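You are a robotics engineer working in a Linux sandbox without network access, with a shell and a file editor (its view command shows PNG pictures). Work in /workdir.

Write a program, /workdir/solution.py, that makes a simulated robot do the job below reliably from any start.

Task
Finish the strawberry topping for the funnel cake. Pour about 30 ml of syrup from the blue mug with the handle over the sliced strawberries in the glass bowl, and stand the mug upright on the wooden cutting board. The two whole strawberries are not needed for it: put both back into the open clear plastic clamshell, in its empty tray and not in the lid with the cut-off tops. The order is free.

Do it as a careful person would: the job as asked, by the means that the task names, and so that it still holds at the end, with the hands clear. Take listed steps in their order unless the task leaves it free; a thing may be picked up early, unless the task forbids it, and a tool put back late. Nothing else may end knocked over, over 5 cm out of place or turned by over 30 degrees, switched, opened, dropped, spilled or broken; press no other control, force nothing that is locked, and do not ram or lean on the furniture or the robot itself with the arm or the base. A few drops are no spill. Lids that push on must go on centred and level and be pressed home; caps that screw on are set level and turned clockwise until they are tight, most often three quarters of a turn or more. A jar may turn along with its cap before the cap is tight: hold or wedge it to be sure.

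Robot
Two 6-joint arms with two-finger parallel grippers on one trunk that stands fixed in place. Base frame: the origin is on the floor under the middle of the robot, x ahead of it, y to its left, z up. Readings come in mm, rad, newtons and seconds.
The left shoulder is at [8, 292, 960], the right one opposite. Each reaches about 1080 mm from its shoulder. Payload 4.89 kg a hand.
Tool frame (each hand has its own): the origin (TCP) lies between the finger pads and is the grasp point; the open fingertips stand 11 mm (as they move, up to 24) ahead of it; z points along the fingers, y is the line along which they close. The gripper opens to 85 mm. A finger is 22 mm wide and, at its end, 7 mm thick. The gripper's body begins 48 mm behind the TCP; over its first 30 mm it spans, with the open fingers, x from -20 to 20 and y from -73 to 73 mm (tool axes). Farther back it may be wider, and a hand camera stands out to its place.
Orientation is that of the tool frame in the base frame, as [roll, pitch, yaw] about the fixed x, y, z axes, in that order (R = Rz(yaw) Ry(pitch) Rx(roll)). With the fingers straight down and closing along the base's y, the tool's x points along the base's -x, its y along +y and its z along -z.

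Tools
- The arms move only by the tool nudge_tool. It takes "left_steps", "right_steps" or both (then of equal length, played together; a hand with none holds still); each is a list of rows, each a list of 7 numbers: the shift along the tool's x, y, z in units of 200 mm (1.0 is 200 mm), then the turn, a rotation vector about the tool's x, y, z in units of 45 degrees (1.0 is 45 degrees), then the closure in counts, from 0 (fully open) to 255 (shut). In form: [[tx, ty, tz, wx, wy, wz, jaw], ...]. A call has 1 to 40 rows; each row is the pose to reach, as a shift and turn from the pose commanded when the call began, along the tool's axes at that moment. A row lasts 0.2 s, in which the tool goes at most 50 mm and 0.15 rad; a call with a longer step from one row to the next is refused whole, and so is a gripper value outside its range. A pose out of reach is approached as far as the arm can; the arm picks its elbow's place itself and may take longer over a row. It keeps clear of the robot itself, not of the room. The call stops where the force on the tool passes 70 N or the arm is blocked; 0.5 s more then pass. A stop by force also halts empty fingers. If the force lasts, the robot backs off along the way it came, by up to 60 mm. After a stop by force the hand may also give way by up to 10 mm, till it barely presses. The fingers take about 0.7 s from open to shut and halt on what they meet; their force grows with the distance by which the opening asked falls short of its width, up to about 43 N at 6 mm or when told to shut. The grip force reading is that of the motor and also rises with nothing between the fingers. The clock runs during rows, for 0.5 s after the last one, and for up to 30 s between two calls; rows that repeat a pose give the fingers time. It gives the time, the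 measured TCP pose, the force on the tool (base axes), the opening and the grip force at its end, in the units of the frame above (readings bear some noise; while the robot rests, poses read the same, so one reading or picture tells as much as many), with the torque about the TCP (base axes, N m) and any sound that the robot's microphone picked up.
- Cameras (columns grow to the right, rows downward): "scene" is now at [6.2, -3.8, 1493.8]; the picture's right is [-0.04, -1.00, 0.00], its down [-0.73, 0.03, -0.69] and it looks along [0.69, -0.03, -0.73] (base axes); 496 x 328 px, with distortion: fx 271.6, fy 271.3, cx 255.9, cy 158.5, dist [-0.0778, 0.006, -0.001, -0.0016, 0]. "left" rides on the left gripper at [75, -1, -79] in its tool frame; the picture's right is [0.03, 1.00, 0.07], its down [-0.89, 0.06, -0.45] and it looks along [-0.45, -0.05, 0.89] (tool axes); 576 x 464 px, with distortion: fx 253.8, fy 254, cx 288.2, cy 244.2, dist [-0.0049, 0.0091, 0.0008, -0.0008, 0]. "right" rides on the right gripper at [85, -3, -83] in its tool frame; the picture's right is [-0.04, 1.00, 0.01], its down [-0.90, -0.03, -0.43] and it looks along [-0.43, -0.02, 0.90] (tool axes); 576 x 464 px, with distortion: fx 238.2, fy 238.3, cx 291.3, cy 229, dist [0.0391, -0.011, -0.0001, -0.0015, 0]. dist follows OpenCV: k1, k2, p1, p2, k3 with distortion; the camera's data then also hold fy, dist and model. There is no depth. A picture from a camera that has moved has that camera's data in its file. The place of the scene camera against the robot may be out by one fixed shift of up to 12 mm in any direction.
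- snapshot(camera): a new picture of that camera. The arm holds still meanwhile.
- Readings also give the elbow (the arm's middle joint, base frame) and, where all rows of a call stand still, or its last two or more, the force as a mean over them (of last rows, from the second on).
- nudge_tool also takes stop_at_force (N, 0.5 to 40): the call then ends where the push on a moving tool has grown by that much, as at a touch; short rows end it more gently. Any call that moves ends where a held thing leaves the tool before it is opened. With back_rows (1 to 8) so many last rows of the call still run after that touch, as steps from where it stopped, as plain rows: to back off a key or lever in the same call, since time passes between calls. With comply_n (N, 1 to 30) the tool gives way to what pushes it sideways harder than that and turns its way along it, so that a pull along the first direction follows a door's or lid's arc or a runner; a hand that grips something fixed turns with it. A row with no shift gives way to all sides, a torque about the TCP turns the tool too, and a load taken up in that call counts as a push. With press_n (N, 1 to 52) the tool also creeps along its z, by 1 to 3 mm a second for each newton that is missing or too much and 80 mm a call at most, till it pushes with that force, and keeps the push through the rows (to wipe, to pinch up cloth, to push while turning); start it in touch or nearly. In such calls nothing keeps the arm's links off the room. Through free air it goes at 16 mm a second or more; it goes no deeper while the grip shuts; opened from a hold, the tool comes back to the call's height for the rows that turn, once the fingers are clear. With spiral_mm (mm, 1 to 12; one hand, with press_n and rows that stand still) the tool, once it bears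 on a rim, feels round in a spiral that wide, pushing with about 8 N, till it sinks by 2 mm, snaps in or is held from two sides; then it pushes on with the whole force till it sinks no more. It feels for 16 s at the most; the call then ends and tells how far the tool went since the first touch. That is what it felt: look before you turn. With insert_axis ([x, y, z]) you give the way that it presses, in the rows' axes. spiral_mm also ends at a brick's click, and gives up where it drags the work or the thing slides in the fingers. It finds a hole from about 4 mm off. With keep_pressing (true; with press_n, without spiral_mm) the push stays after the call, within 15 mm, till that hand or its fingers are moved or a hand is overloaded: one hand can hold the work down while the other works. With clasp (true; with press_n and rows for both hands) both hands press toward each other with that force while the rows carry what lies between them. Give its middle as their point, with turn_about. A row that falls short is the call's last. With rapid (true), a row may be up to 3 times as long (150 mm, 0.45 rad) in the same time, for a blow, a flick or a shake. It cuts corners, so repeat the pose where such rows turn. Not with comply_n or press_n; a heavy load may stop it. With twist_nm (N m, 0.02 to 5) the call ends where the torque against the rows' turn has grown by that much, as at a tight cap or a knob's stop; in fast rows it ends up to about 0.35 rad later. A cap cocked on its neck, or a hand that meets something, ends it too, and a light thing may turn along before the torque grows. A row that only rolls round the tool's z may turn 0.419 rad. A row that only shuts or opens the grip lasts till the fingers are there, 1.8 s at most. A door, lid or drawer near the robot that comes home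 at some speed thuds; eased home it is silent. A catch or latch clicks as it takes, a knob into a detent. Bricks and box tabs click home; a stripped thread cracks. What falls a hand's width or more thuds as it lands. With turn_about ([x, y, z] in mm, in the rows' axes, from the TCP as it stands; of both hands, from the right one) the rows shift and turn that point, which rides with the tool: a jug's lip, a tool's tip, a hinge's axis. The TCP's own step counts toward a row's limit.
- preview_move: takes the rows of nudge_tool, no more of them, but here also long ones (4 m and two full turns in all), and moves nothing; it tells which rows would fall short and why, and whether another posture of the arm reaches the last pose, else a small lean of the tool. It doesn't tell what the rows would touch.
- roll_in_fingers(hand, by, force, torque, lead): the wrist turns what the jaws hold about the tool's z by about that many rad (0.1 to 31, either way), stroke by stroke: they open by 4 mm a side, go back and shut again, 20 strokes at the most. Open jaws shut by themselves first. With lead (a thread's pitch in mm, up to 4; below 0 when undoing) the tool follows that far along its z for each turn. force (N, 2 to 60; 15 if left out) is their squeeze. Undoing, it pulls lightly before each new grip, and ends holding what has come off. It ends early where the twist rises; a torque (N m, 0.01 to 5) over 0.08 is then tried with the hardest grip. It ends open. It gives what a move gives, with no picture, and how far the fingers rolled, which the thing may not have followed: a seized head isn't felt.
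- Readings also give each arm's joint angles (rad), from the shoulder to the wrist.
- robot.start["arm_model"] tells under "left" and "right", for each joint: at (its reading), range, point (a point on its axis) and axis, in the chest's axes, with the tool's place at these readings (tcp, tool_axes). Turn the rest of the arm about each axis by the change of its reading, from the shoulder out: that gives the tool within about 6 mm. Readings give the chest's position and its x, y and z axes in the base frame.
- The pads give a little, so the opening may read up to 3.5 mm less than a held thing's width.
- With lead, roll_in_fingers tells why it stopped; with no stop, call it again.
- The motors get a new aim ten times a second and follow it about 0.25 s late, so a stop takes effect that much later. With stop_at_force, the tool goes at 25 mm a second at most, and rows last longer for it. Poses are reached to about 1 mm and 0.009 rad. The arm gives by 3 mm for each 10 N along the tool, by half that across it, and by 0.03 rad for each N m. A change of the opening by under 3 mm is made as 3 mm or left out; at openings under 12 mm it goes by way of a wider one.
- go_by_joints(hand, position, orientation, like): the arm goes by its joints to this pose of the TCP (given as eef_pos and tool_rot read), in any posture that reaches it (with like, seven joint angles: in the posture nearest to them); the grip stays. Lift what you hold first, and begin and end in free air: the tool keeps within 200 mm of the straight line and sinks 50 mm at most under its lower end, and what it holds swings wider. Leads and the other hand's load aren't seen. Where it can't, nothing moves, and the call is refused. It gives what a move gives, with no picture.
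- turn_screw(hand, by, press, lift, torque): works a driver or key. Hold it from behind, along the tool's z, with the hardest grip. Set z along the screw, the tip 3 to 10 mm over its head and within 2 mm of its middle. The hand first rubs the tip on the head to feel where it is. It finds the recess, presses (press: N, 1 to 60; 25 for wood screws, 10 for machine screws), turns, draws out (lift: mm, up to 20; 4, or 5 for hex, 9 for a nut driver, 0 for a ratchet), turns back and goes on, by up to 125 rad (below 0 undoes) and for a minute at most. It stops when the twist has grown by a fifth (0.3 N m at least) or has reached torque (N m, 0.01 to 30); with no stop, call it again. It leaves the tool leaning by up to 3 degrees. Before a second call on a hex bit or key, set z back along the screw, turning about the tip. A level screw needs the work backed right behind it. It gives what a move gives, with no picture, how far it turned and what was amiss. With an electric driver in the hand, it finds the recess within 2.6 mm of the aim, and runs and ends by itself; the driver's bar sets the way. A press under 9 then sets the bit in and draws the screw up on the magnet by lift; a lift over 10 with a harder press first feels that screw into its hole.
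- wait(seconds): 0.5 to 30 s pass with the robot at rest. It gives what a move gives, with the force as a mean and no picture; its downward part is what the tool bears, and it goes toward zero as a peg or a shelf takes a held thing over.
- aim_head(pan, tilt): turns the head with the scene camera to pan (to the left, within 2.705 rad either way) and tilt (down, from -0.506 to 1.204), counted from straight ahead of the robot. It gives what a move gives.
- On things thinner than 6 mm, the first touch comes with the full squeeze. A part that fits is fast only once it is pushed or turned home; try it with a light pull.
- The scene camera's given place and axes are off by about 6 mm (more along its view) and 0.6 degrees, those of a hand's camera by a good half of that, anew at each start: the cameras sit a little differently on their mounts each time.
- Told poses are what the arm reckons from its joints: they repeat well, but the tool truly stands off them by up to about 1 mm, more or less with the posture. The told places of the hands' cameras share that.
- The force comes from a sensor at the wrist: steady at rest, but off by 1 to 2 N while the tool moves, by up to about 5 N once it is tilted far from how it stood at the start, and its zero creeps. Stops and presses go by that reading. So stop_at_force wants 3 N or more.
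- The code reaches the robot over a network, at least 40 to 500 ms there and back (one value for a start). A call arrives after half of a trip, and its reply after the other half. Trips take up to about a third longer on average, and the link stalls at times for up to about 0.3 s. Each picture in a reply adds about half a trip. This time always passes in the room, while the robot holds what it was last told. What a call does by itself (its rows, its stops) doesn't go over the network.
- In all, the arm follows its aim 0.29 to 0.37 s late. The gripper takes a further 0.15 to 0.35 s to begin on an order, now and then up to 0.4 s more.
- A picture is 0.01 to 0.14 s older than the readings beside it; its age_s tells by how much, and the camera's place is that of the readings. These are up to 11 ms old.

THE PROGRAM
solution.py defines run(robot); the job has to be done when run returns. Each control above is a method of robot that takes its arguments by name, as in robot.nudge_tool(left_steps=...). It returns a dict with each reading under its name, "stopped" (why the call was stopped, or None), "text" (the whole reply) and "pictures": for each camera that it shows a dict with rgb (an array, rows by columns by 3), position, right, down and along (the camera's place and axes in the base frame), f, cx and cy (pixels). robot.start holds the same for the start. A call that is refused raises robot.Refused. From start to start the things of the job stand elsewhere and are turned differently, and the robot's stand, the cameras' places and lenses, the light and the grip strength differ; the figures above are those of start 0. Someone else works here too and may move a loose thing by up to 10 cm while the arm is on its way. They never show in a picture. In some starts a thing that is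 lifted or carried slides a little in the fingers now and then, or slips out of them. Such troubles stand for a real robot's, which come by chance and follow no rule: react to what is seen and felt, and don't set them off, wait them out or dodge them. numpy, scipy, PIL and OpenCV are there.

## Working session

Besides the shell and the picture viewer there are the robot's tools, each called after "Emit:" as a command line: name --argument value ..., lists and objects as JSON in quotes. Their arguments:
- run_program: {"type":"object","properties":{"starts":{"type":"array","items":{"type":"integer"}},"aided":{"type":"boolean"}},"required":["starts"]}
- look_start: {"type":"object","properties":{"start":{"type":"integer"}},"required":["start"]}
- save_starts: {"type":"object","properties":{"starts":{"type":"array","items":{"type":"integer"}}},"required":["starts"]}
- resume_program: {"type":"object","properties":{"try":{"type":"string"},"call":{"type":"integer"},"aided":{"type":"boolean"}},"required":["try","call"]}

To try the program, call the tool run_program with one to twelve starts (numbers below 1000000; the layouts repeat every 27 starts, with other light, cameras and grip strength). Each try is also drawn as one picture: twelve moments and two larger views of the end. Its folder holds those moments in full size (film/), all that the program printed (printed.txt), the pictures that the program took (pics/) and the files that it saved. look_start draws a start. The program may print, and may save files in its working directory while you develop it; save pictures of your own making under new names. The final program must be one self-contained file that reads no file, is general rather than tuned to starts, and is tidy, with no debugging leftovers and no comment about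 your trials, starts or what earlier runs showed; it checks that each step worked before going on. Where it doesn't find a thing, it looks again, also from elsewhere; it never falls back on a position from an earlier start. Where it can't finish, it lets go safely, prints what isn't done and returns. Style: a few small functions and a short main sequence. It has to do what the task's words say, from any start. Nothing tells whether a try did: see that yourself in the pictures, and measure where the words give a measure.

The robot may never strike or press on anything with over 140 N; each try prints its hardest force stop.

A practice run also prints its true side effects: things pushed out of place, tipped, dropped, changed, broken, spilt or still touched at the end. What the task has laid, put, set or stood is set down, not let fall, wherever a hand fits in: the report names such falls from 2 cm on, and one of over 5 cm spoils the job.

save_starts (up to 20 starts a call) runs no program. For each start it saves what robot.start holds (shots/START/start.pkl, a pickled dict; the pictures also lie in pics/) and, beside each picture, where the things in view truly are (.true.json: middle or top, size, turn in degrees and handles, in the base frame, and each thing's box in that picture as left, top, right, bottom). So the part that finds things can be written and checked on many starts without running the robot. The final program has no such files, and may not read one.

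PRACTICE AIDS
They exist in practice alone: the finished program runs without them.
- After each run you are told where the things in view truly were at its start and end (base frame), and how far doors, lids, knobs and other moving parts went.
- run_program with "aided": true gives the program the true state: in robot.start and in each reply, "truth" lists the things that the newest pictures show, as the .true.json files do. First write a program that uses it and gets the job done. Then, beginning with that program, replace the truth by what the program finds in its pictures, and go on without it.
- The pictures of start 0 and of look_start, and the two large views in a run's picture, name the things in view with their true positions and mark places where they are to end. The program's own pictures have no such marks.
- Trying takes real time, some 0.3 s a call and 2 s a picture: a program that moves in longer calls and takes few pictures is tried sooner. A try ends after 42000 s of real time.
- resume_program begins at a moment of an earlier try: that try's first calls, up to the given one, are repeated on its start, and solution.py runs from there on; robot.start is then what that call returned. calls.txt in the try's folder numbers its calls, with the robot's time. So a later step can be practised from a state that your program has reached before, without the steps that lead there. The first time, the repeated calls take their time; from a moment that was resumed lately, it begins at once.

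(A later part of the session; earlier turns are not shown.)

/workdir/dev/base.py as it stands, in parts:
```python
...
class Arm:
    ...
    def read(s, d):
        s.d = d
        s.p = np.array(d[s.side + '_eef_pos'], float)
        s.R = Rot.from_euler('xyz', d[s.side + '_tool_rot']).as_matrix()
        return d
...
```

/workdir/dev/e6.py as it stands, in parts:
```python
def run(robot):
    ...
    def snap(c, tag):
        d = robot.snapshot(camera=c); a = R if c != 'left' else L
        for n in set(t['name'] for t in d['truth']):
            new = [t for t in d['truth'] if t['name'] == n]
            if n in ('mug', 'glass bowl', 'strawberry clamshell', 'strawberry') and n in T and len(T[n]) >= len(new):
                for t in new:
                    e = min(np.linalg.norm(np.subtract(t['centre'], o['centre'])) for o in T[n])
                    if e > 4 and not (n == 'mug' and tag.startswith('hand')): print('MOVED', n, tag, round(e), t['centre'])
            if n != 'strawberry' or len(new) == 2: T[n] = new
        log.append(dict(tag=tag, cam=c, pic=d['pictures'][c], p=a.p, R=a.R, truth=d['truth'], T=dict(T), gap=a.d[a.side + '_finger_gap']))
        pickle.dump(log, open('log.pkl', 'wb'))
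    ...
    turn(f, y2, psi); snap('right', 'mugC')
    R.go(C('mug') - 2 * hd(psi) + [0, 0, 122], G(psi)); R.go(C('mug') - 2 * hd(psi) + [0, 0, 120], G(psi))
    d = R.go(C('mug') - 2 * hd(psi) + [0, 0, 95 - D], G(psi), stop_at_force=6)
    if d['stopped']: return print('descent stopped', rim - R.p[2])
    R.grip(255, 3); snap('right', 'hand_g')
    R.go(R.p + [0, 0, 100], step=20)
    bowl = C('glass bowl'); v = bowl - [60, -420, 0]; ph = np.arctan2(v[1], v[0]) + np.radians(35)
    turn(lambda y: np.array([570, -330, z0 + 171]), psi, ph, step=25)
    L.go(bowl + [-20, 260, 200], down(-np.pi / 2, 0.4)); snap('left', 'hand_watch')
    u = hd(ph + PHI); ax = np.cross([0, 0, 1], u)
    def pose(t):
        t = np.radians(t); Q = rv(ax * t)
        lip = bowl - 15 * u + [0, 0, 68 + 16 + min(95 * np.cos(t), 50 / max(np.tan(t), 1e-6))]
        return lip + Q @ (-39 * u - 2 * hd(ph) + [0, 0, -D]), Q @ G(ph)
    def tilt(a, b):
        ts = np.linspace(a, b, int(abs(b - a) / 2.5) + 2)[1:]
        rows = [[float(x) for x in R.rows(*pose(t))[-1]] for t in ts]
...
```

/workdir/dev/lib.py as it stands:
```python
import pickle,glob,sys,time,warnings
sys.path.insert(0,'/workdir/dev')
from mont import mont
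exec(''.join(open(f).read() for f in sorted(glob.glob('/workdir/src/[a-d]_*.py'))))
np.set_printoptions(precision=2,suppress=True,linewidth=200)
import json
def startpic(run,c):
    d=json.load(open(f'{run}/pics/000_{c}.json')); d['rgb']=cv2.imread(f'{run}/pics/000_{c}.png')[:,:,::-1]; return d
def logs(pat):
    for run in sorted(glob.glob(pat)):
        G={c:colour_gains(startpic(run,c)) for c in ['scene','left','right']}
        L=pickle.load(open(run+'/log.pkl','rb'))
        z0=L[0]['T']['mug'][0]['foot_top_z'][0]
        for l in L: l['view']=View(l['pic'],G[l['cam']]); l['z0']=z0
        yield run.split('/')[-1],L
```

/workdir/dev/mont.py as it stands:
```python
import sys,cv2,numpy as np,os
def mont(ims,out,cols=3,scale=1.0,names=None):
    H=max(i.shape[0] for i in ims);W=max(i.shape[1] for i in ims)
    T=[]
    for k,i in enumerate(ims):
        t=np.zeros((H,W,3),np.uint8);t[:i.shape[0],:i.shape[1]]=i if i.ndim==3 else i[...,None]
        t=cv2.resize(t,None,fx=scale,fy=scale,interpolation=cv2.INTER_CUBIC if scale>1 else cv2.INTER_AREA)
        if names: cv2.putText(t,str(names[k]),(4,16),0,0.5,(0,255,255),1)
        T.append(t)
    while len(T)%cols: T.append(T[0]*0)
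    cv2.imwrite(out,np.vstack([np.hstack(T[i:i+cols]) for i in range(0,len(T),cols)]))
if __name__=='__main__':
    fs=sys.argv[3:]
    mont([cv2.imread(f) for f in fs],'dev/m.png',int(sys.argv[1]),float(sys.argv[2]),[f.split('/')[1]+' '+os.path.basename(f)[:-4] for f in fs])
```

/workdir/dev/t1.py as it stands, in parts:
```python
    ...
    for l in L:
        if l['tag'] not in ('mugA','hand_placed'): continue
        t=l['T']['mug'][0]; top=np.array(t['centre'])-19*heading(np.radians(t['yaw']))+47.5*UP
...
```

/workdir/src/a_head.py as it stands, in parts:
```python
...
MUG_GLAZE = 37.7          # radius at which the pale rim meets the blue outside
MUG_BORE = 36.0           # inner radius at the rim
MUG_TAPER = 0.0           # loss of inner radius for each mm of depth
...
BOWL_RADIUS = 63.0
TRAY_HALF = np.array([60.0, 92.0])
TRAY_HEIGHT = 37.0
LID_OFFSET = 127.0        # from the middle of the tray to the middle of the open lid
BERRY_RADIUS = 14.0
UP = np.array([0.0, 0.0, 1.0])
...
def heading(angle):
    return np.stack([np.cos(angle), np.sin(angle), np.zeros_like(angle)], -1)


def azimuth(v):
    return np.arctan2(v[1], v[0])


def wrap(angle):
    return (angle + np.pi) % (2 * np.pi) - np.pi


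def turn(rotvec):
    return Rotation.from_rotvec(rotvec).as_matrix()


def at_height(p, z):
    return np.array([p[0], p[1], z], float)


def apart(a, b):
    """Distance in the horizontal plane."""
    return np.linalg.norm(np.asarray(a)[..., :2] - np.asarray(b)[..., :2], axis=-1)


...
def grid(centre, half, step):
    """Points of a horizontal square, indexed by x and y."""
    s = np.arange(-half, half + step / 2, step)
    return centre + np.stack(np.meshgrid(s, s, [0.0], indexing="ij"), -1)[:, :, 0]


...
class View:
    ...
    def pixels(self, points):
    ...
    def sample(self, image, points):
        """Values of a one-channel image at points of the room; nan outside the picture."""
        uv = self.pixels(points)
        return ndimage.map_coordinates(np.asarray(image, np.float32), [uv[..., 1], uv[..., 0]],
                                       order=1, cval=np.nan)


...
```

View /workdir/dev/m2.png

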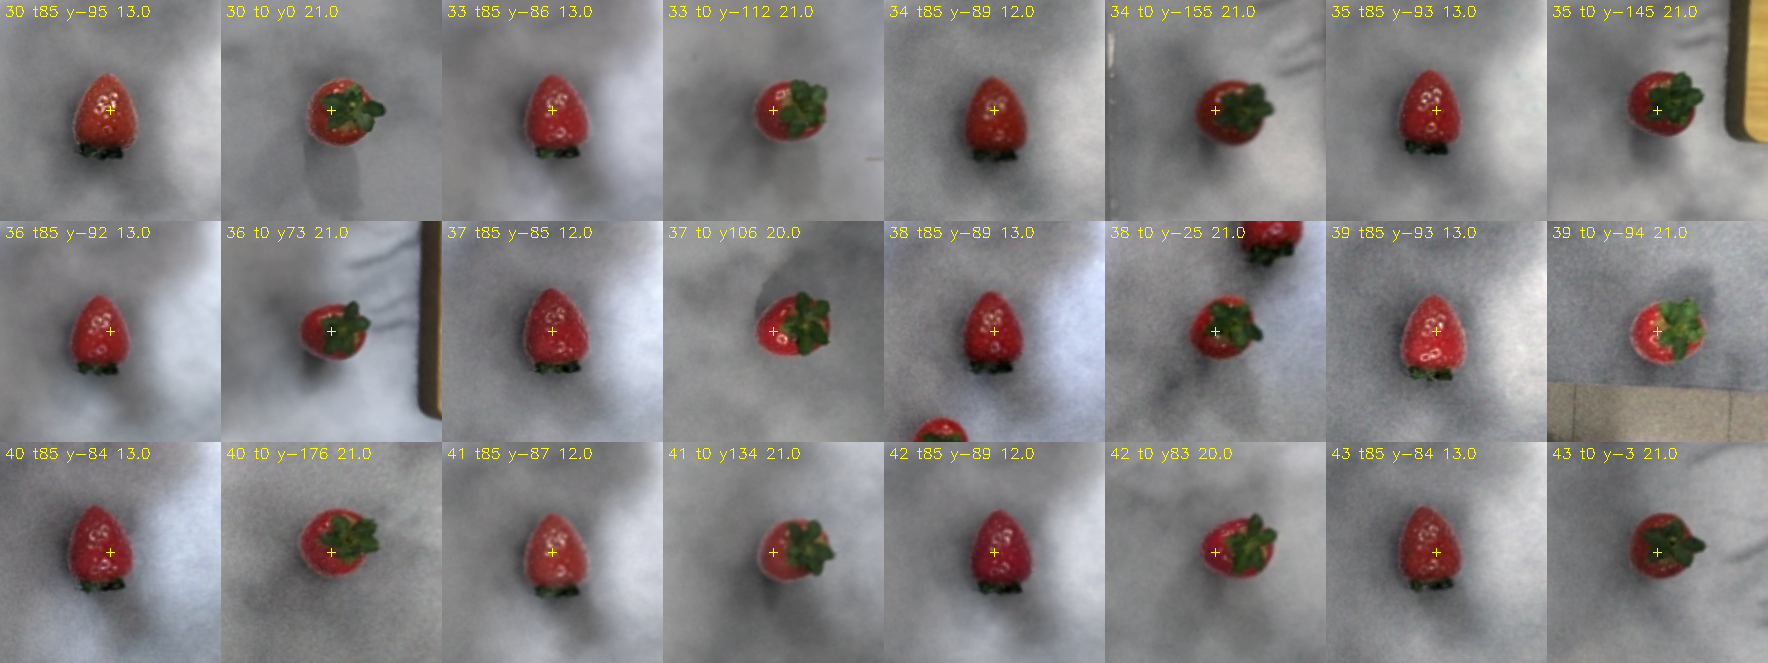

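View /workdir/dev/m.png

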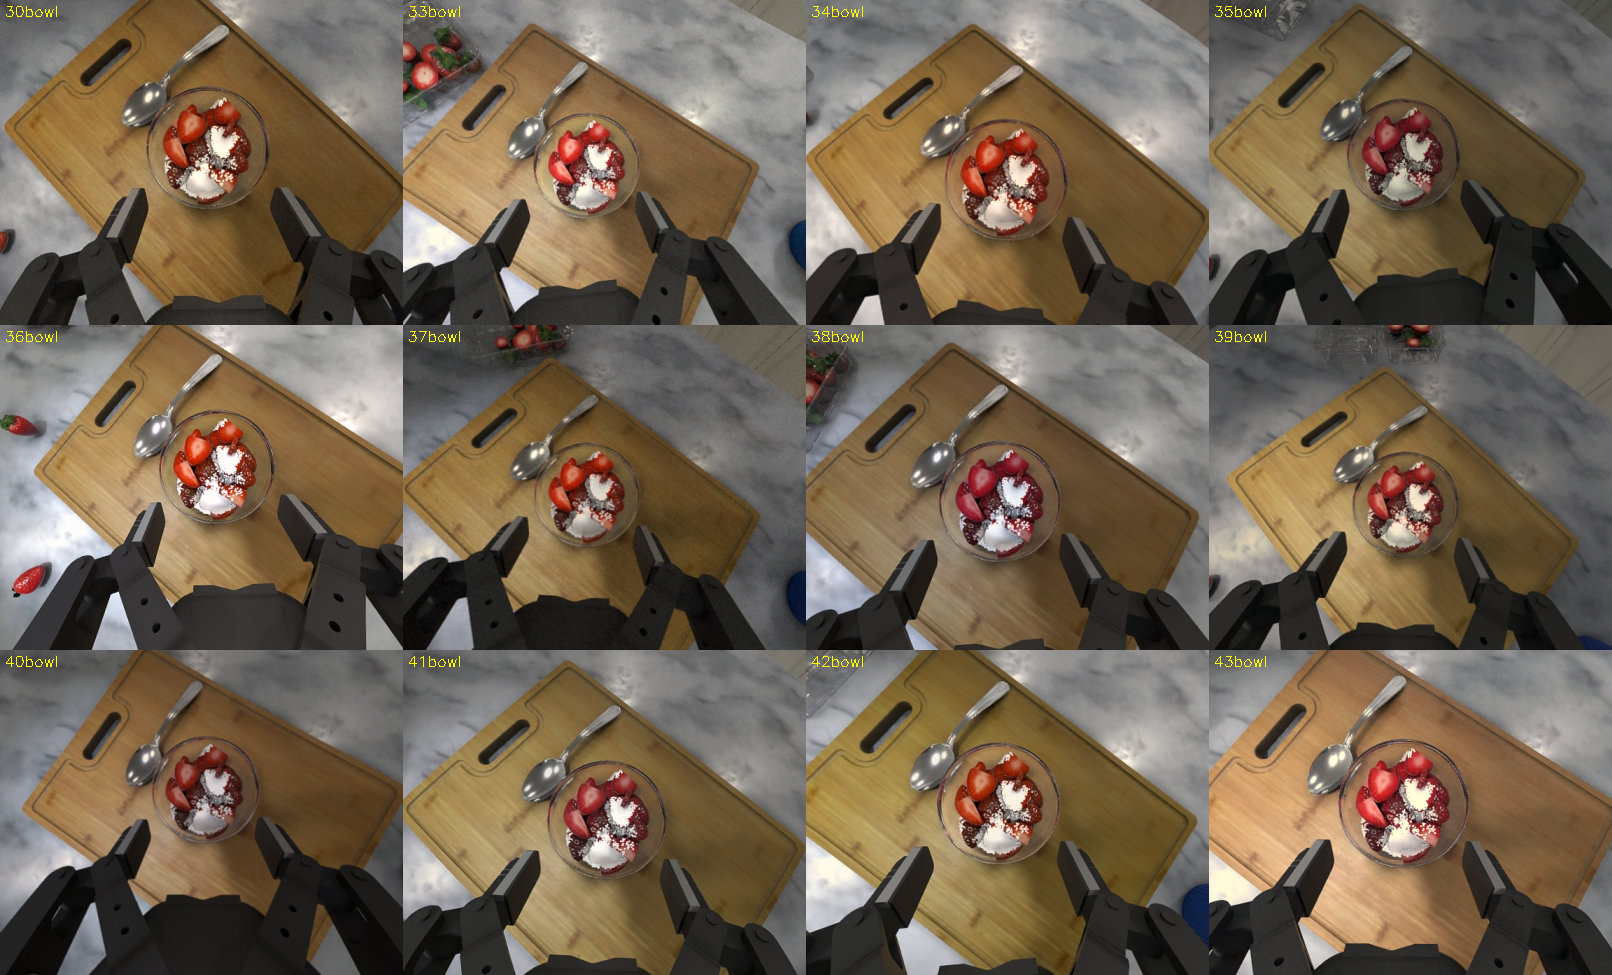

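```bash
cd /workdir && cut -c1-150 runs/010_start30/notes.txt; python3 - <<'E'
import json,glob,numpy as np
for s in range(17):
    T=json.load(open(f'shots/{s}/pics/000_scene.true.json'))['things']
    for t in T:
        if 'clam' in t['name']:
            v=np.array(t['centre'][:2])-[60,420]; print(s,t['centre'],round(np.linalg.norm(v)),round(t['yaw']-np.degrees(np.arctan2(v[1],v[0]))))
import pickle
d=pickle.load(open('shots/0/start.pkl','rb')); print(d['arm_model']['left'])
E
```

```text
left go [ 400  600 1250] err [0.1 0.5 0.4] 0.002 None [-0.845, -0.265, 0.0, 1.518, 1.253, 1.569, -2.145] [0.2, -0.2, 0.5] []
right go [ 400 -600 1250] err [ 0.3  0.1 -0.4] 0.008 None [-0.843, -0.262, 0.0, 1.517, 1.248, 1.569, 0.454] [0.2, 0.5, 0.3] []
right go [ 752. -137. 1132.] err [ 1.1 -0.8 -2.2] 0.008 None [0.101, 0.321, 0.0, 1.468, 2.313, 1.248, 2.627] [-1.7, 0.6, 1.1] []
right go [ 732. -147. 1032.] err [ 0.3 -1.1  0.4] 0.005 None [0.084, 0.346, 0.0, 1.702, 2.569, 1.229, 2.62] [-1.4, 1.3, 1.7] []
right go [ 732. -148. 1082.] err [0.  0.8 0. ] 0.003 None [0.086, 0.298, 0.0, 1.625, 2.443, 1.23, 2.62] [-1.2, 1.4, 0.8] []
right go [ 468. -465. 1092.] err [-0.3  1.3  0. ] 0.007 None [-0.742, -0.148, 0.0, 1.848, 1.286, 1.101, 0.794] [-0.3, 1.1, 0.3] []
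right go [ 471. -463. 1037.] err [-0.5 -0.8  0.6] 0.008 None [-0.586, 0.066, 0.0, 1.749, 1.244, 1.333, 0.363] [0.1, 1.1, 0.1] []
right go [ 480. -446. 1037.] err [ 0.9 -0.5 -0.2] 0.006 None [-0.293, 0.187, 0.0, 1.606, 1.199, 1.724, -0.218] [1.2, -1.4, -1.8] []
right go [ 472. -429. 1037.] err [-1.1  0.3  0.1] 0.006 None [-0.058, 0.028, 0.0, 1.843, 1.531, 2.086, -0.949] [0.0, -1.4, -2.3] []
right go [ 461. -444. 1024.] err [ 0.2 -0.1  0. ] 0.007 None [-0.089, 0.014, 0.0, 1.897, 1.58, 2.1, -0.97] [0.6, -1.2, -2.0] []
right go [ 461. -444. 1022.] err [ 0.2 -0.1 -0.1] 0.007 None [-0.087, 0.014, 0.0, 1.904, 1.592, 2.103, -0.979] [0.9, -1.2, -1.7] []
right go [ 461. -444.  973.] err [-0.5  0.2 -0.6] 0.005 None [-0.091, 0.059, 0.0, 1.991, 1.73, 2.096, -0.984] [0.6, -1.6, -2.0] []
grip 255 78.8 24.3 [0.3, -1.7, -2.0]
right go [ 461. -444. 1073.] err [0.1 0.4 0.1] 0.007 None [-0.091, -0.028, 0.0, 1.808, 1.464, 2.094, -0.983] [0.8, -2.0, -6.8] []
right go [ 570. -330. 1073.] err [ 0.6 -0.4  0.1] 0.011 None [-0.082, 0.41, 0.0, 1.215, 1.005, 1.585, -0.017] [0.8, -1.1, -6.1] []
right go [ 570. -330. 1073.] err [ 0.4 -0.5 -0.8] 0.003 None [-0.295, 0.194, 0.0, 1.538, 1.279, 1.145, 0.702] [0.2, 0.8, -4.9] []
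right go [ 570. -330. 1073.] err [-0.7  0.7  0.8] 0.01 None [-0.377, -0.136, 0.0, 2.026, 2.023, 0.963, 1.796] [-1.0, 1.2, -3.2] []
left go [ 752.  143. 1102.] err [ 0.3  0.6 -1. ] 0.004 None [0.07, 0.522, 0.0, 1.066, 1.614, 1.175, -1.497] [-0.3, 0.6, 0.0] []
right go [ 806. -160. 1057.] err [-0.7  0.7 -1. ] 0.006 None [0.014, 0.503, 0.0, 1.36, 2.222, 1.07, 2.232] [-1.8, 0.9, -2.9] []
tilt 48 None [-0.2 -0.7  0.1] [0.213, 0.503, 0.0, 1.59, 2.899, 1.749, 2.014] [-2.2, 0.2, -3.4]
tilt 58 None [ 1.  -0.  -0.1] [0.258, 0.552, 0.0, 1.62, 3.081, 1.887, 1.915] [-2.7, 0.1, -3.3]
tilt 0 None [-0.2  0.3  0.5] [0.014, 0.501, 0.0, 1.363, 2.232, 1.073, 2.236] [-1.2, 0.7, -3.2]
tilt 55 None [-0.8 -0.3 -0.2] [0.246, 0.532, 0.0, 1.616, 3.019, 1.845, 1.95] [-2.2, 0.1, -3.1]
tilt 61 None [ 0.3  0.4 -0.3] [0.274, 0.569, 0.0, 1.627, 3.136, 1.934, 1.892] [-2.6, -0.1, -3.4]
tilt 0 None [0.2 0.  0.2] [0.01, 0.504, 0.0, 1.354, 2.215, 1.063, 2.229] [-1.3, 1.1, -2.9]
right go [ 672. -237. 1057.] err [ 0.2 -0.4 -0.4] 0.001 None [-0.131, 0.164, 0.0, 1.805, 2.244, 1.019, 2.072] [-0.5, 1.3, -3.0] []
right go [ 672. -237. 1006.] err [ 0.2 -0.3 -0.3] 0.001 None [-0.131, 0.218, 0.0, 1.881, 2.377, 1.019, 2.073] [-1.0, 1.5, -2.5] []
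right go [ 672. -237.  983.] err [-0.2  0.5  7.8] 0.002 stopped in row 11 (right hand): the force on the tool changed by as much as was asked; the com
grip 0 85.0 0.1 [-1.6, 1.2, 1.4]
right go [ 672. -237. 1055.] err [-0.5  0.1 -0.3] 0.0 None [-0.129, 0.164, 0.0, 1.81, 2.251, 1.019, 2.073] [-1.1, 1.2, 0.7] []
right go [ 662. -252. 1055.] err [-0.1 -0.1  0.6] 0.001 None [-0.162, 0.134, 0.0, 1.838, 2.232, 1.011, 2.039] [-1.1, 1.6, 1.2] []
right go [ 450 -600 1200] err [ 0.6 -0.1 -0.9] 0.01 None [-0.754, -0.185, 0.0, 1.592, 1.405, 1.562, 0.546] [0.6, -0.1, -0.2] []
left go [ 600.  200. 1082.] err [-0.2  1.1 -0.3] 0.005 None [0.152, 0.183, 0.0, 1.527, 1.714, 1.567, -1.148] [0.9, 0.5, 0.1] []
left go [ 494.   22. 1022.] err [-0.6 -0.2 -0.3] 0.01 None [0.517, 0.236, 0.0, 1.618, 1.845, 1.578, -0.784] [0.1, -0.1, 0.1] []
left go [ 574.  364. 1022.] err [ 0.6 -1.2 -1.9] 0.004 None [-0.152, 0.066, 0.0, 1.819, 1.881, 1.569, -1.452] [0.6, 0.1, 0.5] []
left go [1006.  258. 1102.] err [-0.5  0.9  3. ] 0.006 None [0.003, 0.916, 0.0, 0.583, 2.096, 1.477, -2.737] [1.6, 1.1, 0.8] []
left go [1037.  299. 1032.] err [ 0.1 -0.5 -0.9] 0.005 None [-0.035, 1.023, 0.0, 0.562, 2.176, 1.48, -2.735] [1.1, 0.5, 0.2] []
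left go [1027.  332. 1002.] err [-0.6  0.9 -0.1] 0.005 None [-0.072, 0.972, 0.0, 0.738, 2.311, 1.477, -2.733] [1.3, 0.9, 0.3] []
0 [1086.0, 354.0, 921.0] 1028 108
1 [688.0, 274.0, 910.0] 645 129Traceback (most recent call last):
  File "<stdin>", line 6, in <module>
KeyError: 'yaw'
```

```bash
cd /workdir && python3 - <<'E'
import json,glob,numpy as np
for s in range(17):
  for c in ['scene','left','right']:
    T=[t for t in json.load(open(f'shots/{s}/pics/000_{c}.true.json'))['things'] if 'clam' in t['name'] and 'yaw' in t]
    if T:
        t=T[0];v=np.array(t['centre'][:2])-[60,420]; print(s,t['centre'],round(np.linalg.norm(v)),round(t['yaw']-np.degrees(np.arctan2(v[1],v[0]))));break
import pickle
d=pickle.load(open('shots/0/start.pkl','rb')); print(d['arm_model']['left'])
E
cat > src/c_things.py <<'E'
# ---------------------------------------------------------------- seeing the other things

def colours(view):
    """Masks of strawberry red, leaf green and wood."""
    r, g, b = np.moveaxis(cv2.GaussianBlur(view.rgb, (0, 0), 0.8), -1, 0)
    red = (r > 1.35 * g + 8) & (r > 1.2 * b) & (r - g > 2.5 * (g - b))
    green = g > np.maximum(1.1 * r, 1.25 * b) + 3
    wood = (r > 1.4 * b + 8) & (r > g) & ~red
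    return red, green, wood


def patches(view, mask, z, join):
    """Outlines of a mask on the plane at a height, with gaps of up to join bridged."""
    plan = grid(np.array([800.0, 50.0, z]), 650, 1.5)
    inside = view.sample(mask, plan) > 0.5
    labels, _ = ndimage.label(ndimage.distance_transform_edt(~inside, 1.5) <= join / 2)
    found = []
    for label, box in enumerate(ndimage.find_objects(labels), 1):
        points = plan[box][(labels[box] == label) & inside[box]]
        hull = cv2.convexHull(points[:, :2].astype(np.float32))
        m = cv2.moments(hull)
        if m["m00"] > 150:
            spread, axes = np.linalg.eigh([[m["mu20"], m["mu11"]], [m["mu11"], m["mu02"]]])
            width, length = 4 * np.sqrt(spread / m["m00"])
            found.append(SimpleNamespace(
                middle=np.array([m["m10"] / m["m00"], m["m01"] / m["m00"], z]), points=points,
                area=len(points) * 1.5 ** 2, width=width, length=length, along=azimuth(axes[:, 1])))
    return sorted(found, key=lambda patch: -patch.area)


def heaps(view, z):
    """Heaps of strawberry pieces, each with the share of it that is leaves."""
    red, green, _ = colours(view)
    found = [patch for patch in patches(view, red | green, z, 24) if patch.width > 45 and 65 < patch.length < 190]
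    for heap in found:
        heap.leaves = np.mean(view.sample(green, heap.points))
    return found


def find_tray(view, tops, counter):
    """The clear tray beside the lid that holds the tops, from the thin bright lines of both rims."""
    grey = cv2.GaussianBlur(np.log(view.rgb.mean(-1) + 10), (0, 0), 0.6)
    corners = np.array([[1, 1], [-1, 1], [-1, -1], [1, -1], [1, 1]]) * TRAY_HALF
    rim = np.concatenate([np.linspace(a, b, 40)[4:-4] for a, b in zip(corners, corners[1:])])
    rims = np.r_[rim, rim - [LID_OFFSET, 0]]
    yaws = np.radians(np.arange(0, 360, 1.0))
    heights = counter + TRAY_HEIGHT + np.array([-6, -2, 2, 6])
    scores = np.zeros((len(heights), len(yaws), 71, 71), np.float32)
    for layer, z in zip(scores, heights):
        plan = view.sample(grey, grid(at_height(tops, z), 260, 1.0))
        lines = np.nan_to_num(np.clip(plan - ndimage.median_filter(np.nan_to_num(plan), 9), -0.05, 0.05))
        for score, yaw in zip(layer, yaws):
            for i, j in np.rint(rims @ turn(UP * yaw)[:2, :2].T + 260 - 35).astype(int):
                score += lines[i:i + 71, j:j + 71]
    h, k, i, j = np.unravel_index(scores.argmax(), scores.shape)
    rival = scores[:, np.abs(wrap(yaws - yaws[k])) > 0.3].max()
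    lid = at_height(tops, counter) + [i - 35, j - 35, 0]
    return SimpleNamespace(middle=lid - LID_OFFSET * heading(yaws[k]), yaw=yaws[k], score=scores.max() / len(rims), rival=rival / len(rims), h=h, sd=scores.std()/len(rims))


E
cat > dev/t5.py <<'E'
from lib import *
for run,L in logs('runs/010*'):
    o=[]
    for l in L:
        v=l['view'];z0=l['z0']
        if l['tag'] in('clamA','clamB','clamC'):
            c=l['T']['strawberry clamshell'][0]; a=np.radians(c['yaw']); lid=np.array(c['centre'])+127*heading(a)
            H=heaps(v,z0+20); h=min(H,key=lambda h:apart(h.middle,lid))
            t0=time.time();t=find_tray(v,h.middle,z0)
            o.append(f"| {((h.middle-lid)@turn(UP*a))[:2].round()} {h.leaves:.2f} -> {(t.middle-c['centre'])[:2].round()} {np.degrees(wrap(t.yaw-a)):.0f} h{t.h} {t.score/t.sd:.1f}/{t.rival/t.sd:.1f}")
    print(run[-2:],*o)
print(time.time()-t0)
E
python3 dev/t5.py
```

```text
0 [1086.0, 354.0, 921.0] 1028 108
1 [688.0, 274.0, 910.0] 645 129
2 [1033.0, 179.0, 915.0] 1002 33
3 [1097.0, 326.0, 921.0] 1041 -45
4 [927.0, 220.0, 912.0] 890 -120
5 [759.0, 226.0, 928.0] 725 132
6 [854.0, 290.0, 922.0] 805 -92
7 [683.0, 318.0, 911.0] 631 101
8 [945.0, 225.0, 923.0] 906 22
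9 [988.0, 135.0, 923.0] 971 139
10 [1095.0, 403.0, 927.0] 1035 -115
11 [751.0, 335.0, 911.0] 696 -61
12 [1064.0, 169.0, 920.0] 1035 -28
13 [894.0, 346.0, 925.0] 837 30
14 [1011.0, 304.0, 921.0] 958 -17
15 [828.0, 155.0, 926.0] 812 112
16 [979.0, 404.0, 916.0] 919 140
{'at': [0.3838, -0.20333, 0.0, 1.35804, 1.15506, 1.57097, 0.38432], 'range': [[-2.96706, 2.96706], [-1.65806, 1.95477], [0.0, 0.0], [0.03491, 2.86234], [-1.15192, 4.76475], [-2.96706, 2.96706], [-3.05433, 3.05433]], 'point': [[60.0, 420.0, 0.0], [8.3, 292.0, 0.0], [8.3, 292.0, 0.0], [-22.2, 445.6, 416.2], [310.3, 311.4, 574.7], [262.7, 193.6, 574.7], [355.5, 156.2, 474.7]], 'axis': [[0.0, 0.0, -1.0], [0.3745, 0.9272, 0.0], [0.0, 0.0, 0.0], [0.3745, 0.9272, 0.0], [-0.3745, -0.9272, 0.0], [0.9272, -0.3745, 0.0004], [-0.0004, 0.0, 1.0]], 'slides': [False, False, False, False, False, False, False], 'tcp': [355.5, 156.2, 332.7], 'tool_axes': [[-1.0, -0.0005, -0.0004], [-0.0005, 1.0, 0.0], [0.0004, 0.0, -1.0]]}
30 | [-6. 20.] 0.22 -> [2. 4.] 0 h0 16.3/10.1 | [-5. 22.] 0.22 -> [ 9. -6.] 1 h1 11.0/8.3 | [-3. 23.] 0.20 -> [ 6. -4.] 1 h1 11.6/7.3
33 | [-4. 13.] 0.26 -> [-0.  1.] 0 h0 11.7/6.5 | [-7. 14.] 0.24 -> [-0.  2.] 0 h0 12.8/8.7 | [-6. 22.] 0.18 -> [-1.  1.] 0 h0 12.0/8.1
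34 | [ 6. 21.] 0.14 -> [-3.  3.] 0 h1 10.2/7.1 | [ 3. 21.] 0.19 -> [-2.  4.] 0 h1 15.2/10.5 | [ 3. 22.] 0.20 -> [-2.  4.] 0 h1 15.0/10.0
35 | [-1. 19.] 0.30 -> [1. 6.] 0 h1 13.6/11.4 | [-0. 21.] 0.30 -> [ 3. -1.] 0 h1 17.6/11.1 | [ 1. 20.] 0.28 -> [-0. -6.] 0 h0 14.1/8.0
36 | [ 1. 12.] 0.32 -> [ 4. 12.] 0 h1 10.4/6.4 | [-5. 13.] 0.33 -> [12. -2.] 0 h0 12.6/7.6 | [-3. -5.] 0.33 -> [-5. -3.] 0 h0 10.5/8.0
37 | [-3. 12.] 0.24 -> [-3.  2.] 1 h0 18.2/9.1 | [-1. 13.] 0.23 -> [-4.  0.] 1 h0 16.2/9.6 | [-2. 15.] 0.34 -> [-5. -5.] 1 h0 12.1/8.9
38 | [-2. 15.] 0.21 -> [  94. -230.] -180 h0 8.7/8.4 | [-5. 16.] 0.19 -> [13. 14.] 0 h2 9.3/5.9 | [-5. 16.] 0.19 -> [ 2. -2.] 0 h0 7.5/5.5
39 | [-7. 19.] 0.25 -> [-1.  3.] 0 h0 18.0/11.3 | [-7. 20.] 0.28 -> [-1.  2.] 0 h0 14.6/9.3 | [-5. 20.] 0.30 -> [4. 5.] 0 h0 11.4/7.3
40 | [ 0. 18.] 0.07 -> [4. 1.] 0 h2 14.2/10.4 | [ 2. 20.] 0.10 -> [5. 0.] 0 h2 15.8/10.4 | [ 3. 20.] 0.10 -> [1. 0.] 0 h0 15.4/8.1
41 | [-8. 17.] 0.22 -> [-2.  1.] 0 h0 13.2/11.0 | [-9. 19.] 0.22 -> [-4. -0.] 0 h0 14.0/10.3 | [-8. 19.] 0.22 -> [-4. -0.] 0 h0 14.0/9.3
42 | [-0. 23.] 0.27 -> [-3. -2.] 0 h0 10.7/7.4 | [-3. 25.] 0.33 -> [-4. -2.] 0 h0 12.1/8.0 | [-4. 24.] 0.34 -> [-4. -1.] 0 h0 16.4/13.6
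43 | [-1. 17.] 0.27 -> [-2.  3.] 0 h1 11.1/7.6 | [-2. 17.] 0.31 -> [-3.  3.] 0 h1 11.8/7.5 | [ 1. -4.] 0.28 -> [1. 4.] 0 h0 13.4/9.3
1.8056495189666748
```

```bash
cd /workdir && cat > dev/t6.py <<'E'
from lib import *
A={z:[] for z in (1,33)}
for run,L in logs('runs/010*'):
    for l in L:
        v=l['view'];z0=l['z0']
        if l['tag'] in('clamB','clamC'):
            c=l['T']['strawberry clamshell'][0]; a=np.radians(c['yaw']); lid=np.array(c['centre'])+127*heading(a)
            t=find_tray(v,lid,z0)
            if apart(t.middle,c['centre'])>5.5: continue
            grey = cv2.GaussianBlur(np.log(v.rgb.mean(-1) + 10), (0, 0), 0.6)
            for z in A:
                g=grid(np.array([63.5,0,0.]),150,0.5)[:,80:-80].transpose(1,0,2)@turn(UP*t.yaw).T+at_height(t.middle,z0+z)
                p=np.nan_to_num(v.sample(grey,g))
                A[z].append(np.clip(p-cv2.resize(ndimage.median_filter(p[::2,::2],9),p.shape[::-1]),-.05,.05))
mont([(128+np.mean(A[z],0)*3000).clip(0,255).astype(np.uint8) for z in A],'dev/m.png',2,1.4)
from scipy.signal import find_peaks
for z in A:
    m=np.mean(A[z],0)
    px=m[120:-120].mean(0); print(z,'x',[(k/2-86.5,round(float(px[k]),3)) for k in find_peaks(px,0.006)[0].tolist()])
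    for s in (slice(110,240),slice(360,490)):
        py=m[:,s].mean(1); print(z,'y',[(k/2-110,round(float(py[k]),3)) for k in find_peaks(py,0.006)[0].tolist()])
E
python3 dev/t6.py
```

```text
1 x [(-63.5, 0.008), (-56.5, 0.006), (-47.5, 0.014), (14.5, 0.006), (16.0, 0.007), (43.0, 0.006), (47.0, 0.007), (56.0, 0.006), (71.5, 0.006), (81.0, 0.009), (128.0, 0.01), (201.0, 0.006)]
1 y [(-107.0, 0.008), (-100.5, 0.007), (-81.0, 0.021), (-50.5, 0.018), (-34.0, 0.006), (-25.0, 0.02), (-0.5, 0.022), (24.5, 0.021), (50.0, 0.016), (79.5, 0.017), (95.0, 0.01)]
1 y [(-106.0, 0.008), (-79.5, 0.018), (-42.5, 0.011), (-36.5, 0.009), (-34.5, 0.008), (-33.5, 0.008), (-7.5, 0.011), (0.5, 0.01), (1.5, 0.01), (6.5, 0.012), (7.5, 0.012), (8.5, 0.011), (10.5, 0.009), (11.5, 0.009), (25.0, 0.008), (32.5, 0.006), (35.5, 0.009), (50.0, 0.007), (96.0, 0.011), (102.0, 0.01)]
33 x [(-59.5, 0.014), (-52.5, 0.006), (-45.0, 0.007), (42.5, 0.006), (49.0, 0.006), (59.5, 0.018), (64.5, 0.019), (67.0, 0.006), (186.0, 0.008)]
33 y [(-91.5, 0.021), (-61.5, 0.008), (-35.5, 0.006), (-22.5, 0.006), (-13.5, 0.007), (8.5, 0.009), (30.5, 0.009), (57.0, 0.01), (75.0, 0.006), (91.0, 0.012)]
33 y [(-61.0, 0.013), (1.5, 0.012), (2.5, 0.012), (11.0, 0.01), (31.5, 0.008), (80.5, 0.006), (92.0, 0.018)]
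```

View /workdir/dev/m.png

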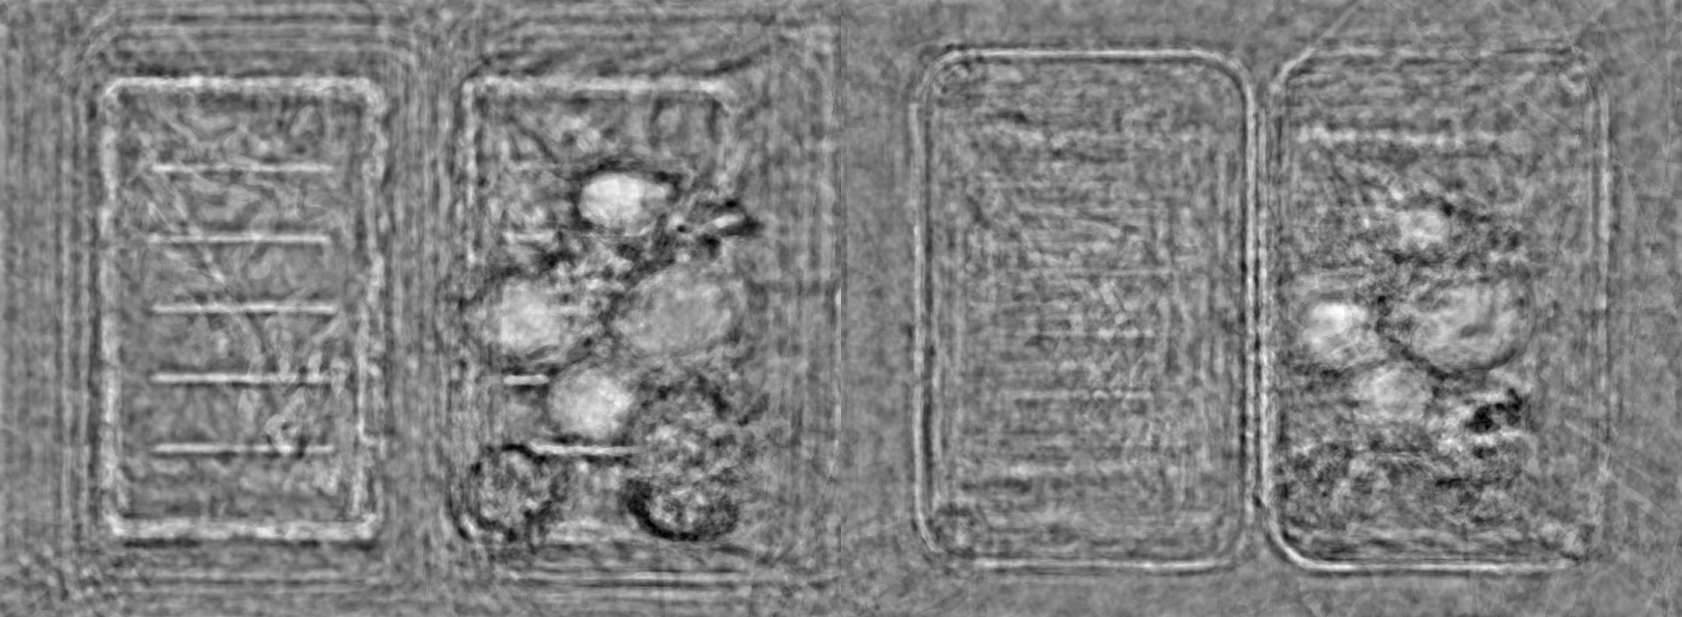

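```bash
cd /workdir && python3 - <<'E'
s=open('src/c_things.py').read()
s=s[:s.index('def find_tray')]+'''def outline(half):
    """Points along the straight sides of a rectangle."""
    corners = np.array([[1, 1], [-1, 1], [-1, -1], [1, -1], [1, 1]]) * half
    return np.concatenate([np.linspace(a, b, 40)[4:-4] for a, b in zip(corners, corners[1:])])


def line_scores(view, centre, lines, yaws, slack):
    """How well a flat figure lies on thin bright lines, for each yaw and each shift in mm."""
    reach, size = 220 + slack, 2 * slack + 1
    grey = cv2.GaussianBlur(np.log(view.rgb.mean(-1) + 10), (0, 0), 0.6)
    plan = np.nan_to_num(view.sample(grey, grid(centre, reach, 1.0)))
    ridges = np.clip(plan - ndimage.median_filter(plan, 9), -0.05, 0.05)
    scores = np.zeros((len(yaws), size, size), np.float32)
    for score, yaw in zip(scores, yaws):
        for i, j in np.rint(lines @ turn(UP * yaw)[:2, :2].T + reach - slack).astype(int):
            score += ridges[i:i + size, j:j + size]
    return scores


def find_tray(view, tops, counter):
    """The clear tray beside the lid that holds the tops, from the glints along its edges."""
    ribs = [[x, y] for x in np.linspace(-30, 30, 16) for y in TRAY_RIBS]
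    floor = np.r_[outline(TRAY_FLOOR), ribs] - [LID_OFFSET, 0]
    rims = np.r_[outline(TRAY_RIM), outline(TRAY_RIM) - [LID_OFFSET, 0]]
    yaws, slack = np.radians(np.arange(360)), 35
    scores = np.max([line_scores(view, at_height(tops, z), floor, yaws, slack)
                     + line_scores(view, at_height(tops, z + TRAY_DEPTH), rims, yaws, slack)
                     for z in counter + np.array([-4, 1, 6])], axis=0)
    scores = (scores - scores.mean()) / (scores.std() + 1e-6)
    k, i, j = np.unravel_index(scores.argmax(), scores.shape)
    rival = scores[np.abs(wrap(yaws - yaws[k])) > 0.3].max()
    lid = at_height(tops, counter) + [i - slack, j - slack, 0]
    return SimpleNamespace(middle=lid - LID_OFFSET * heading(yaws[k]), yaw=yaws[k], score=scores.max(), rival=rival)


'''
open('src/c_things.py','w').write(s)
s=open('src/a_head.py').read()
s=s.replace('''TRAY_HALF = np.array([60.0, 92.0])
TRAY_HEIGHT = 37.0
LID_OFFSET = 127.0 ''','''TRAY_RIM = np.array([59.5, 91.5])     # half of its width and length
TRAY_FLOOR = np.array([47.5, 80.0])
TRAY_RIBS = (-50, -25, 0, 25, 50)
TRAY_DEPTH = 33.0
LID_OFFSET = 125.0 ''').replace('37.7','38.4').replace('MUG_BORE = 36.0','MUG_BORE = 35.1')
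open('src/a_head.py','w').write(s)
E
sed -i 's/ h{t.h} {t.score\/t.sd:.1f}\/{t.rival\/t.sd:.1f}/ {t.score:.1f}\/{t.rival:.1f}/' dev/t5.py; python3 dev/t5.py
```

```text
30 | [-6. 20.] 0.22 -> [1. 3.] 1 20.4/6.4 | [-5. 22.] 0.22 -> [1. 2.] 1 21.7/6.9 | [-3. 23.] 0.20 -> [1. 2.] 1 21.5/6.7
33 | [-4. 13.] 0.26 -> [0. 2.] 0 16.7/5.4 | [-7. 14.] 0.24 -> [1. 2.] 0 17.7/4.7 | [-6. 22.] 0.18 -> [-1.  1.] 0 15.6/5.5
34 | [ 6. 21.] 0.14 -> [-3.  4.] 0 12.1/6.7 | [ 3. 21.] 0.19 -> [-2. 10.] 0 13.4/8.1 | [ 3. 22.] 0.20 -> [-2.  2.] 0 16.4/8.3
35 | [-1. 19.] 0.30 -> [2. 0.] 0 16.1/7.9 | [-0. 21.] 0.30 -> [ 1. -0.] 0 20.2/9.4 | [ 1. 20.] 0.28 -> [ 0. -1.] 0 18.6/6.2
36 | [ 1. 12.] 0.32 -> [ 2. 15.] 0 12.0/5.5 | [-5. 13.] 0.33 -> [4. 9.] 0 14.1/6.3 | [-3. -5.] 0.33 -> [5. 1.] -1 11.6/7.4
37 | [-3. 12.] 0.24 -> [-4.  1.] 1 18.9/5.0 | [-1. 13.] 0.23 -> [-4.  1.] 1 20.4/6.2 | [-2. 15.] 0.34 -> [-4.  0.] 1 21.2/6.4
38 | [-2. 15.] 0.21 -> [ 1. -2.] 0 17.2/6.2 | [-5. 16.] 0.19 -> [ 2. -3.] 0 19.3/5.4 | [-5. 16.] 0.19 -> [ 2. -3.] 1 16.1/5.2
39 | [-7. 19.] 0.25 -> [-1.  2.] 0 24.4/7.5 | [-7. 20.] 0.28 -> [-1.  2.] 0 23.8/6.6 | [-5. 20.] 0.30 -> [-2.  3.] 0 23.5/7.0
40 | [ 0. 18.] 0.07 -> [ 3. -1.] 0 13.7/5.4 | [ 2. 20.] 0.10 -> [-1. -2.] 0 15.3/6.3 | [ 3. 20.] 0.10 -> [3. 0.] 0 17.9/7.9
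41 | [-8. 17.] 0.22 -> [-2.  0.] 0 14.1/6.9 | [-9. 19.] 0.22 -> [-3. -1.] 0 20.4/7.4 | [-8. 19.] 0.22 -> [-2. -1.] 0 22.9/9.8
42 | [-0. 23.] 0.27 -> [-4. -0.] 0 15.1/6.8 | [-3. 25.] 0.33 -> [-4.  5.] 0 15.5/11.1 | [-4. 24.] 0.34 -> [-4. -2.] 0 17.3/8.5
43 | [-1. 17.] 0.27 -> [1. 0.] 0 14.1/5.8 | [-2. 17.] 0.31 -> [-5.  4.] 0 18.5/7.6 | [ 1. -4.] 0.28 -> [-1.  0.] 0 18.5/6.8
2.7063846588134766
```

```bash
cd /workdir && cat > dev/t7.py <<'E'
from lib import *
ims=[]
for run,L in logs('runs/010*'):
    o=[]
    for l in L:
        v=l['view'];z0=l['z0']
        b=np.array(l['T']['glass bowl'][0]['centre'])
        if l['tag'] in('bowl','hand_placed','hand_watch','sceneL'):
            H=heaps(v,z0+18+35); h=min(H,key=lambda h:apart(h.middle,b))
            o.append(f"| {l['tag']} {(h.middle-b)[:2].round()} {h.width:.0f}x{h.length:.0f} {h.leaves:.2f}")
        if l['tag']=='sceneL':
            r,g,w=colours(v); ims.append((np.stack([w,g,r],-1)*255).astype(np.uint8)//2+v.rgb.clip(0,255).astype(np.uint8)[...,::-1]//2)
            P=patches(v,r,z0+18,8)
            print('    ',[(p.middle[:2].round().tolist(),round(p.area),round(p.width),round(p.length)) for p in P if apart(p.middle,b)>110],[(round(h.leaves.item(),2),round(h.area)) for h in H])
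    print(run[-2:],*o)
mont(ims,'dev/m.png',4,0.85)
E
python3 dev/t7.py
```

```text
     [([1176.0, 234.0], 3128, 55, 85), ([484.0, 20.0], 605, 26, 31), ([564.0, 362.0], 374, 20, 25)] [(0.0, 2914), (0.0, 2758)]
30 | sceneL [ 4. 12.] 46x108 0.00 | bowl [2. 6.] 110x125 0.00 | hand_watch [-1.  5.] 100x119 0.00 | hand_placed [9. 0.] 95x113 0.00
     [([821.0, 164.0], 5126, 79, 92), ([549.0, -34.0], 605, 24, 31), ([656.0, 220.0], 511, 22, 29), ([762.0, 169.0], 256, 16, 20)] [(0.02, 4882), (0.0, 3670)]
33 | sceneL [-23.  25.] 50x113 0.00 | bowl [-9.  4.] 106x113 0.00 | hand_watch [-4. -3.] 100x121 0.00 | hand_placed [-1.  0.] 98x114 0.00
     [([664.0, 454.0], 4579, 81, 90), ([574.0, 35.0], 680, 26, 33), ([721.0, 215.0], 590, 22, 34), ([711.0, 452.0], 398, 18, 26)] [(0.0, 4444), (0.0, 4392)]
34 | sceneL [ 7. 29.] 56x121 0.00 | bowl [3. 3.] 113x126 0.00 | hand_watch [-3.  1.] 100x123 0.00 | hand_placed [6. 3.] 116x120 0.00Traceback (most recent call last):
  File "/workdir/dev/t7.py", line 9, in <module>
    H=heaps(v,z0+18+35); h=min(H,key=lambda h:apart(h.middle,b))
                           ~~~^^^^^^^^^^^^^^^^^^^^^^^^^^^^^^^^^^
ValueError: min() iterable argument is empty
```

View /workdir/dev/m.png

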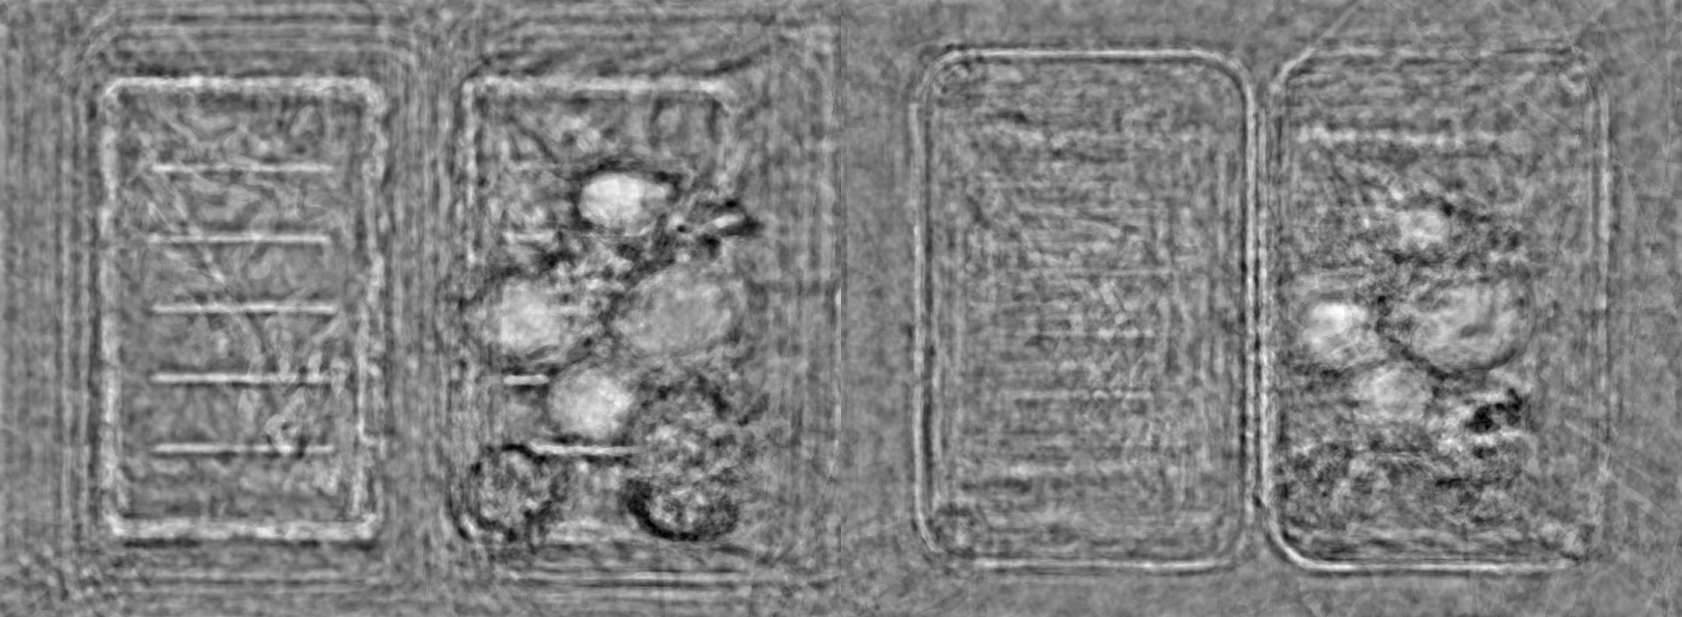

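```bash
cd /workdir && python3 - <<'E'
import sys; sys.path.insert(0,'dev')
from lib import *
ims=[];names=[]
for pat in ['33','35','42']:
  for run,L in logs('runs/010*'+pat):
    for l in L:
        if l['tag'] in ('hand_watch58','hand_61','hand_watch61'):
            im=np.clip(l['view'].rgb*1.2,0,255).astype(np.uint8)[:,:,::-1]
            if 'watch' in l['tag']:
                u,v=l['view'].pixels(np.array(l['T']['glass bowl'][0]['centre'])).astype(int)
                v=max(v,125);im=cv2.resize(im[v-125:v+75,u-124:u+124],(576,464),interpolation=cv2.INTER_CUBIC)
            ims.append(im);names.append(run[-2:]+l['tag'])
mont(ims,'dev/m.png',3,1.0,names)
E
```

```text
(no output)
```

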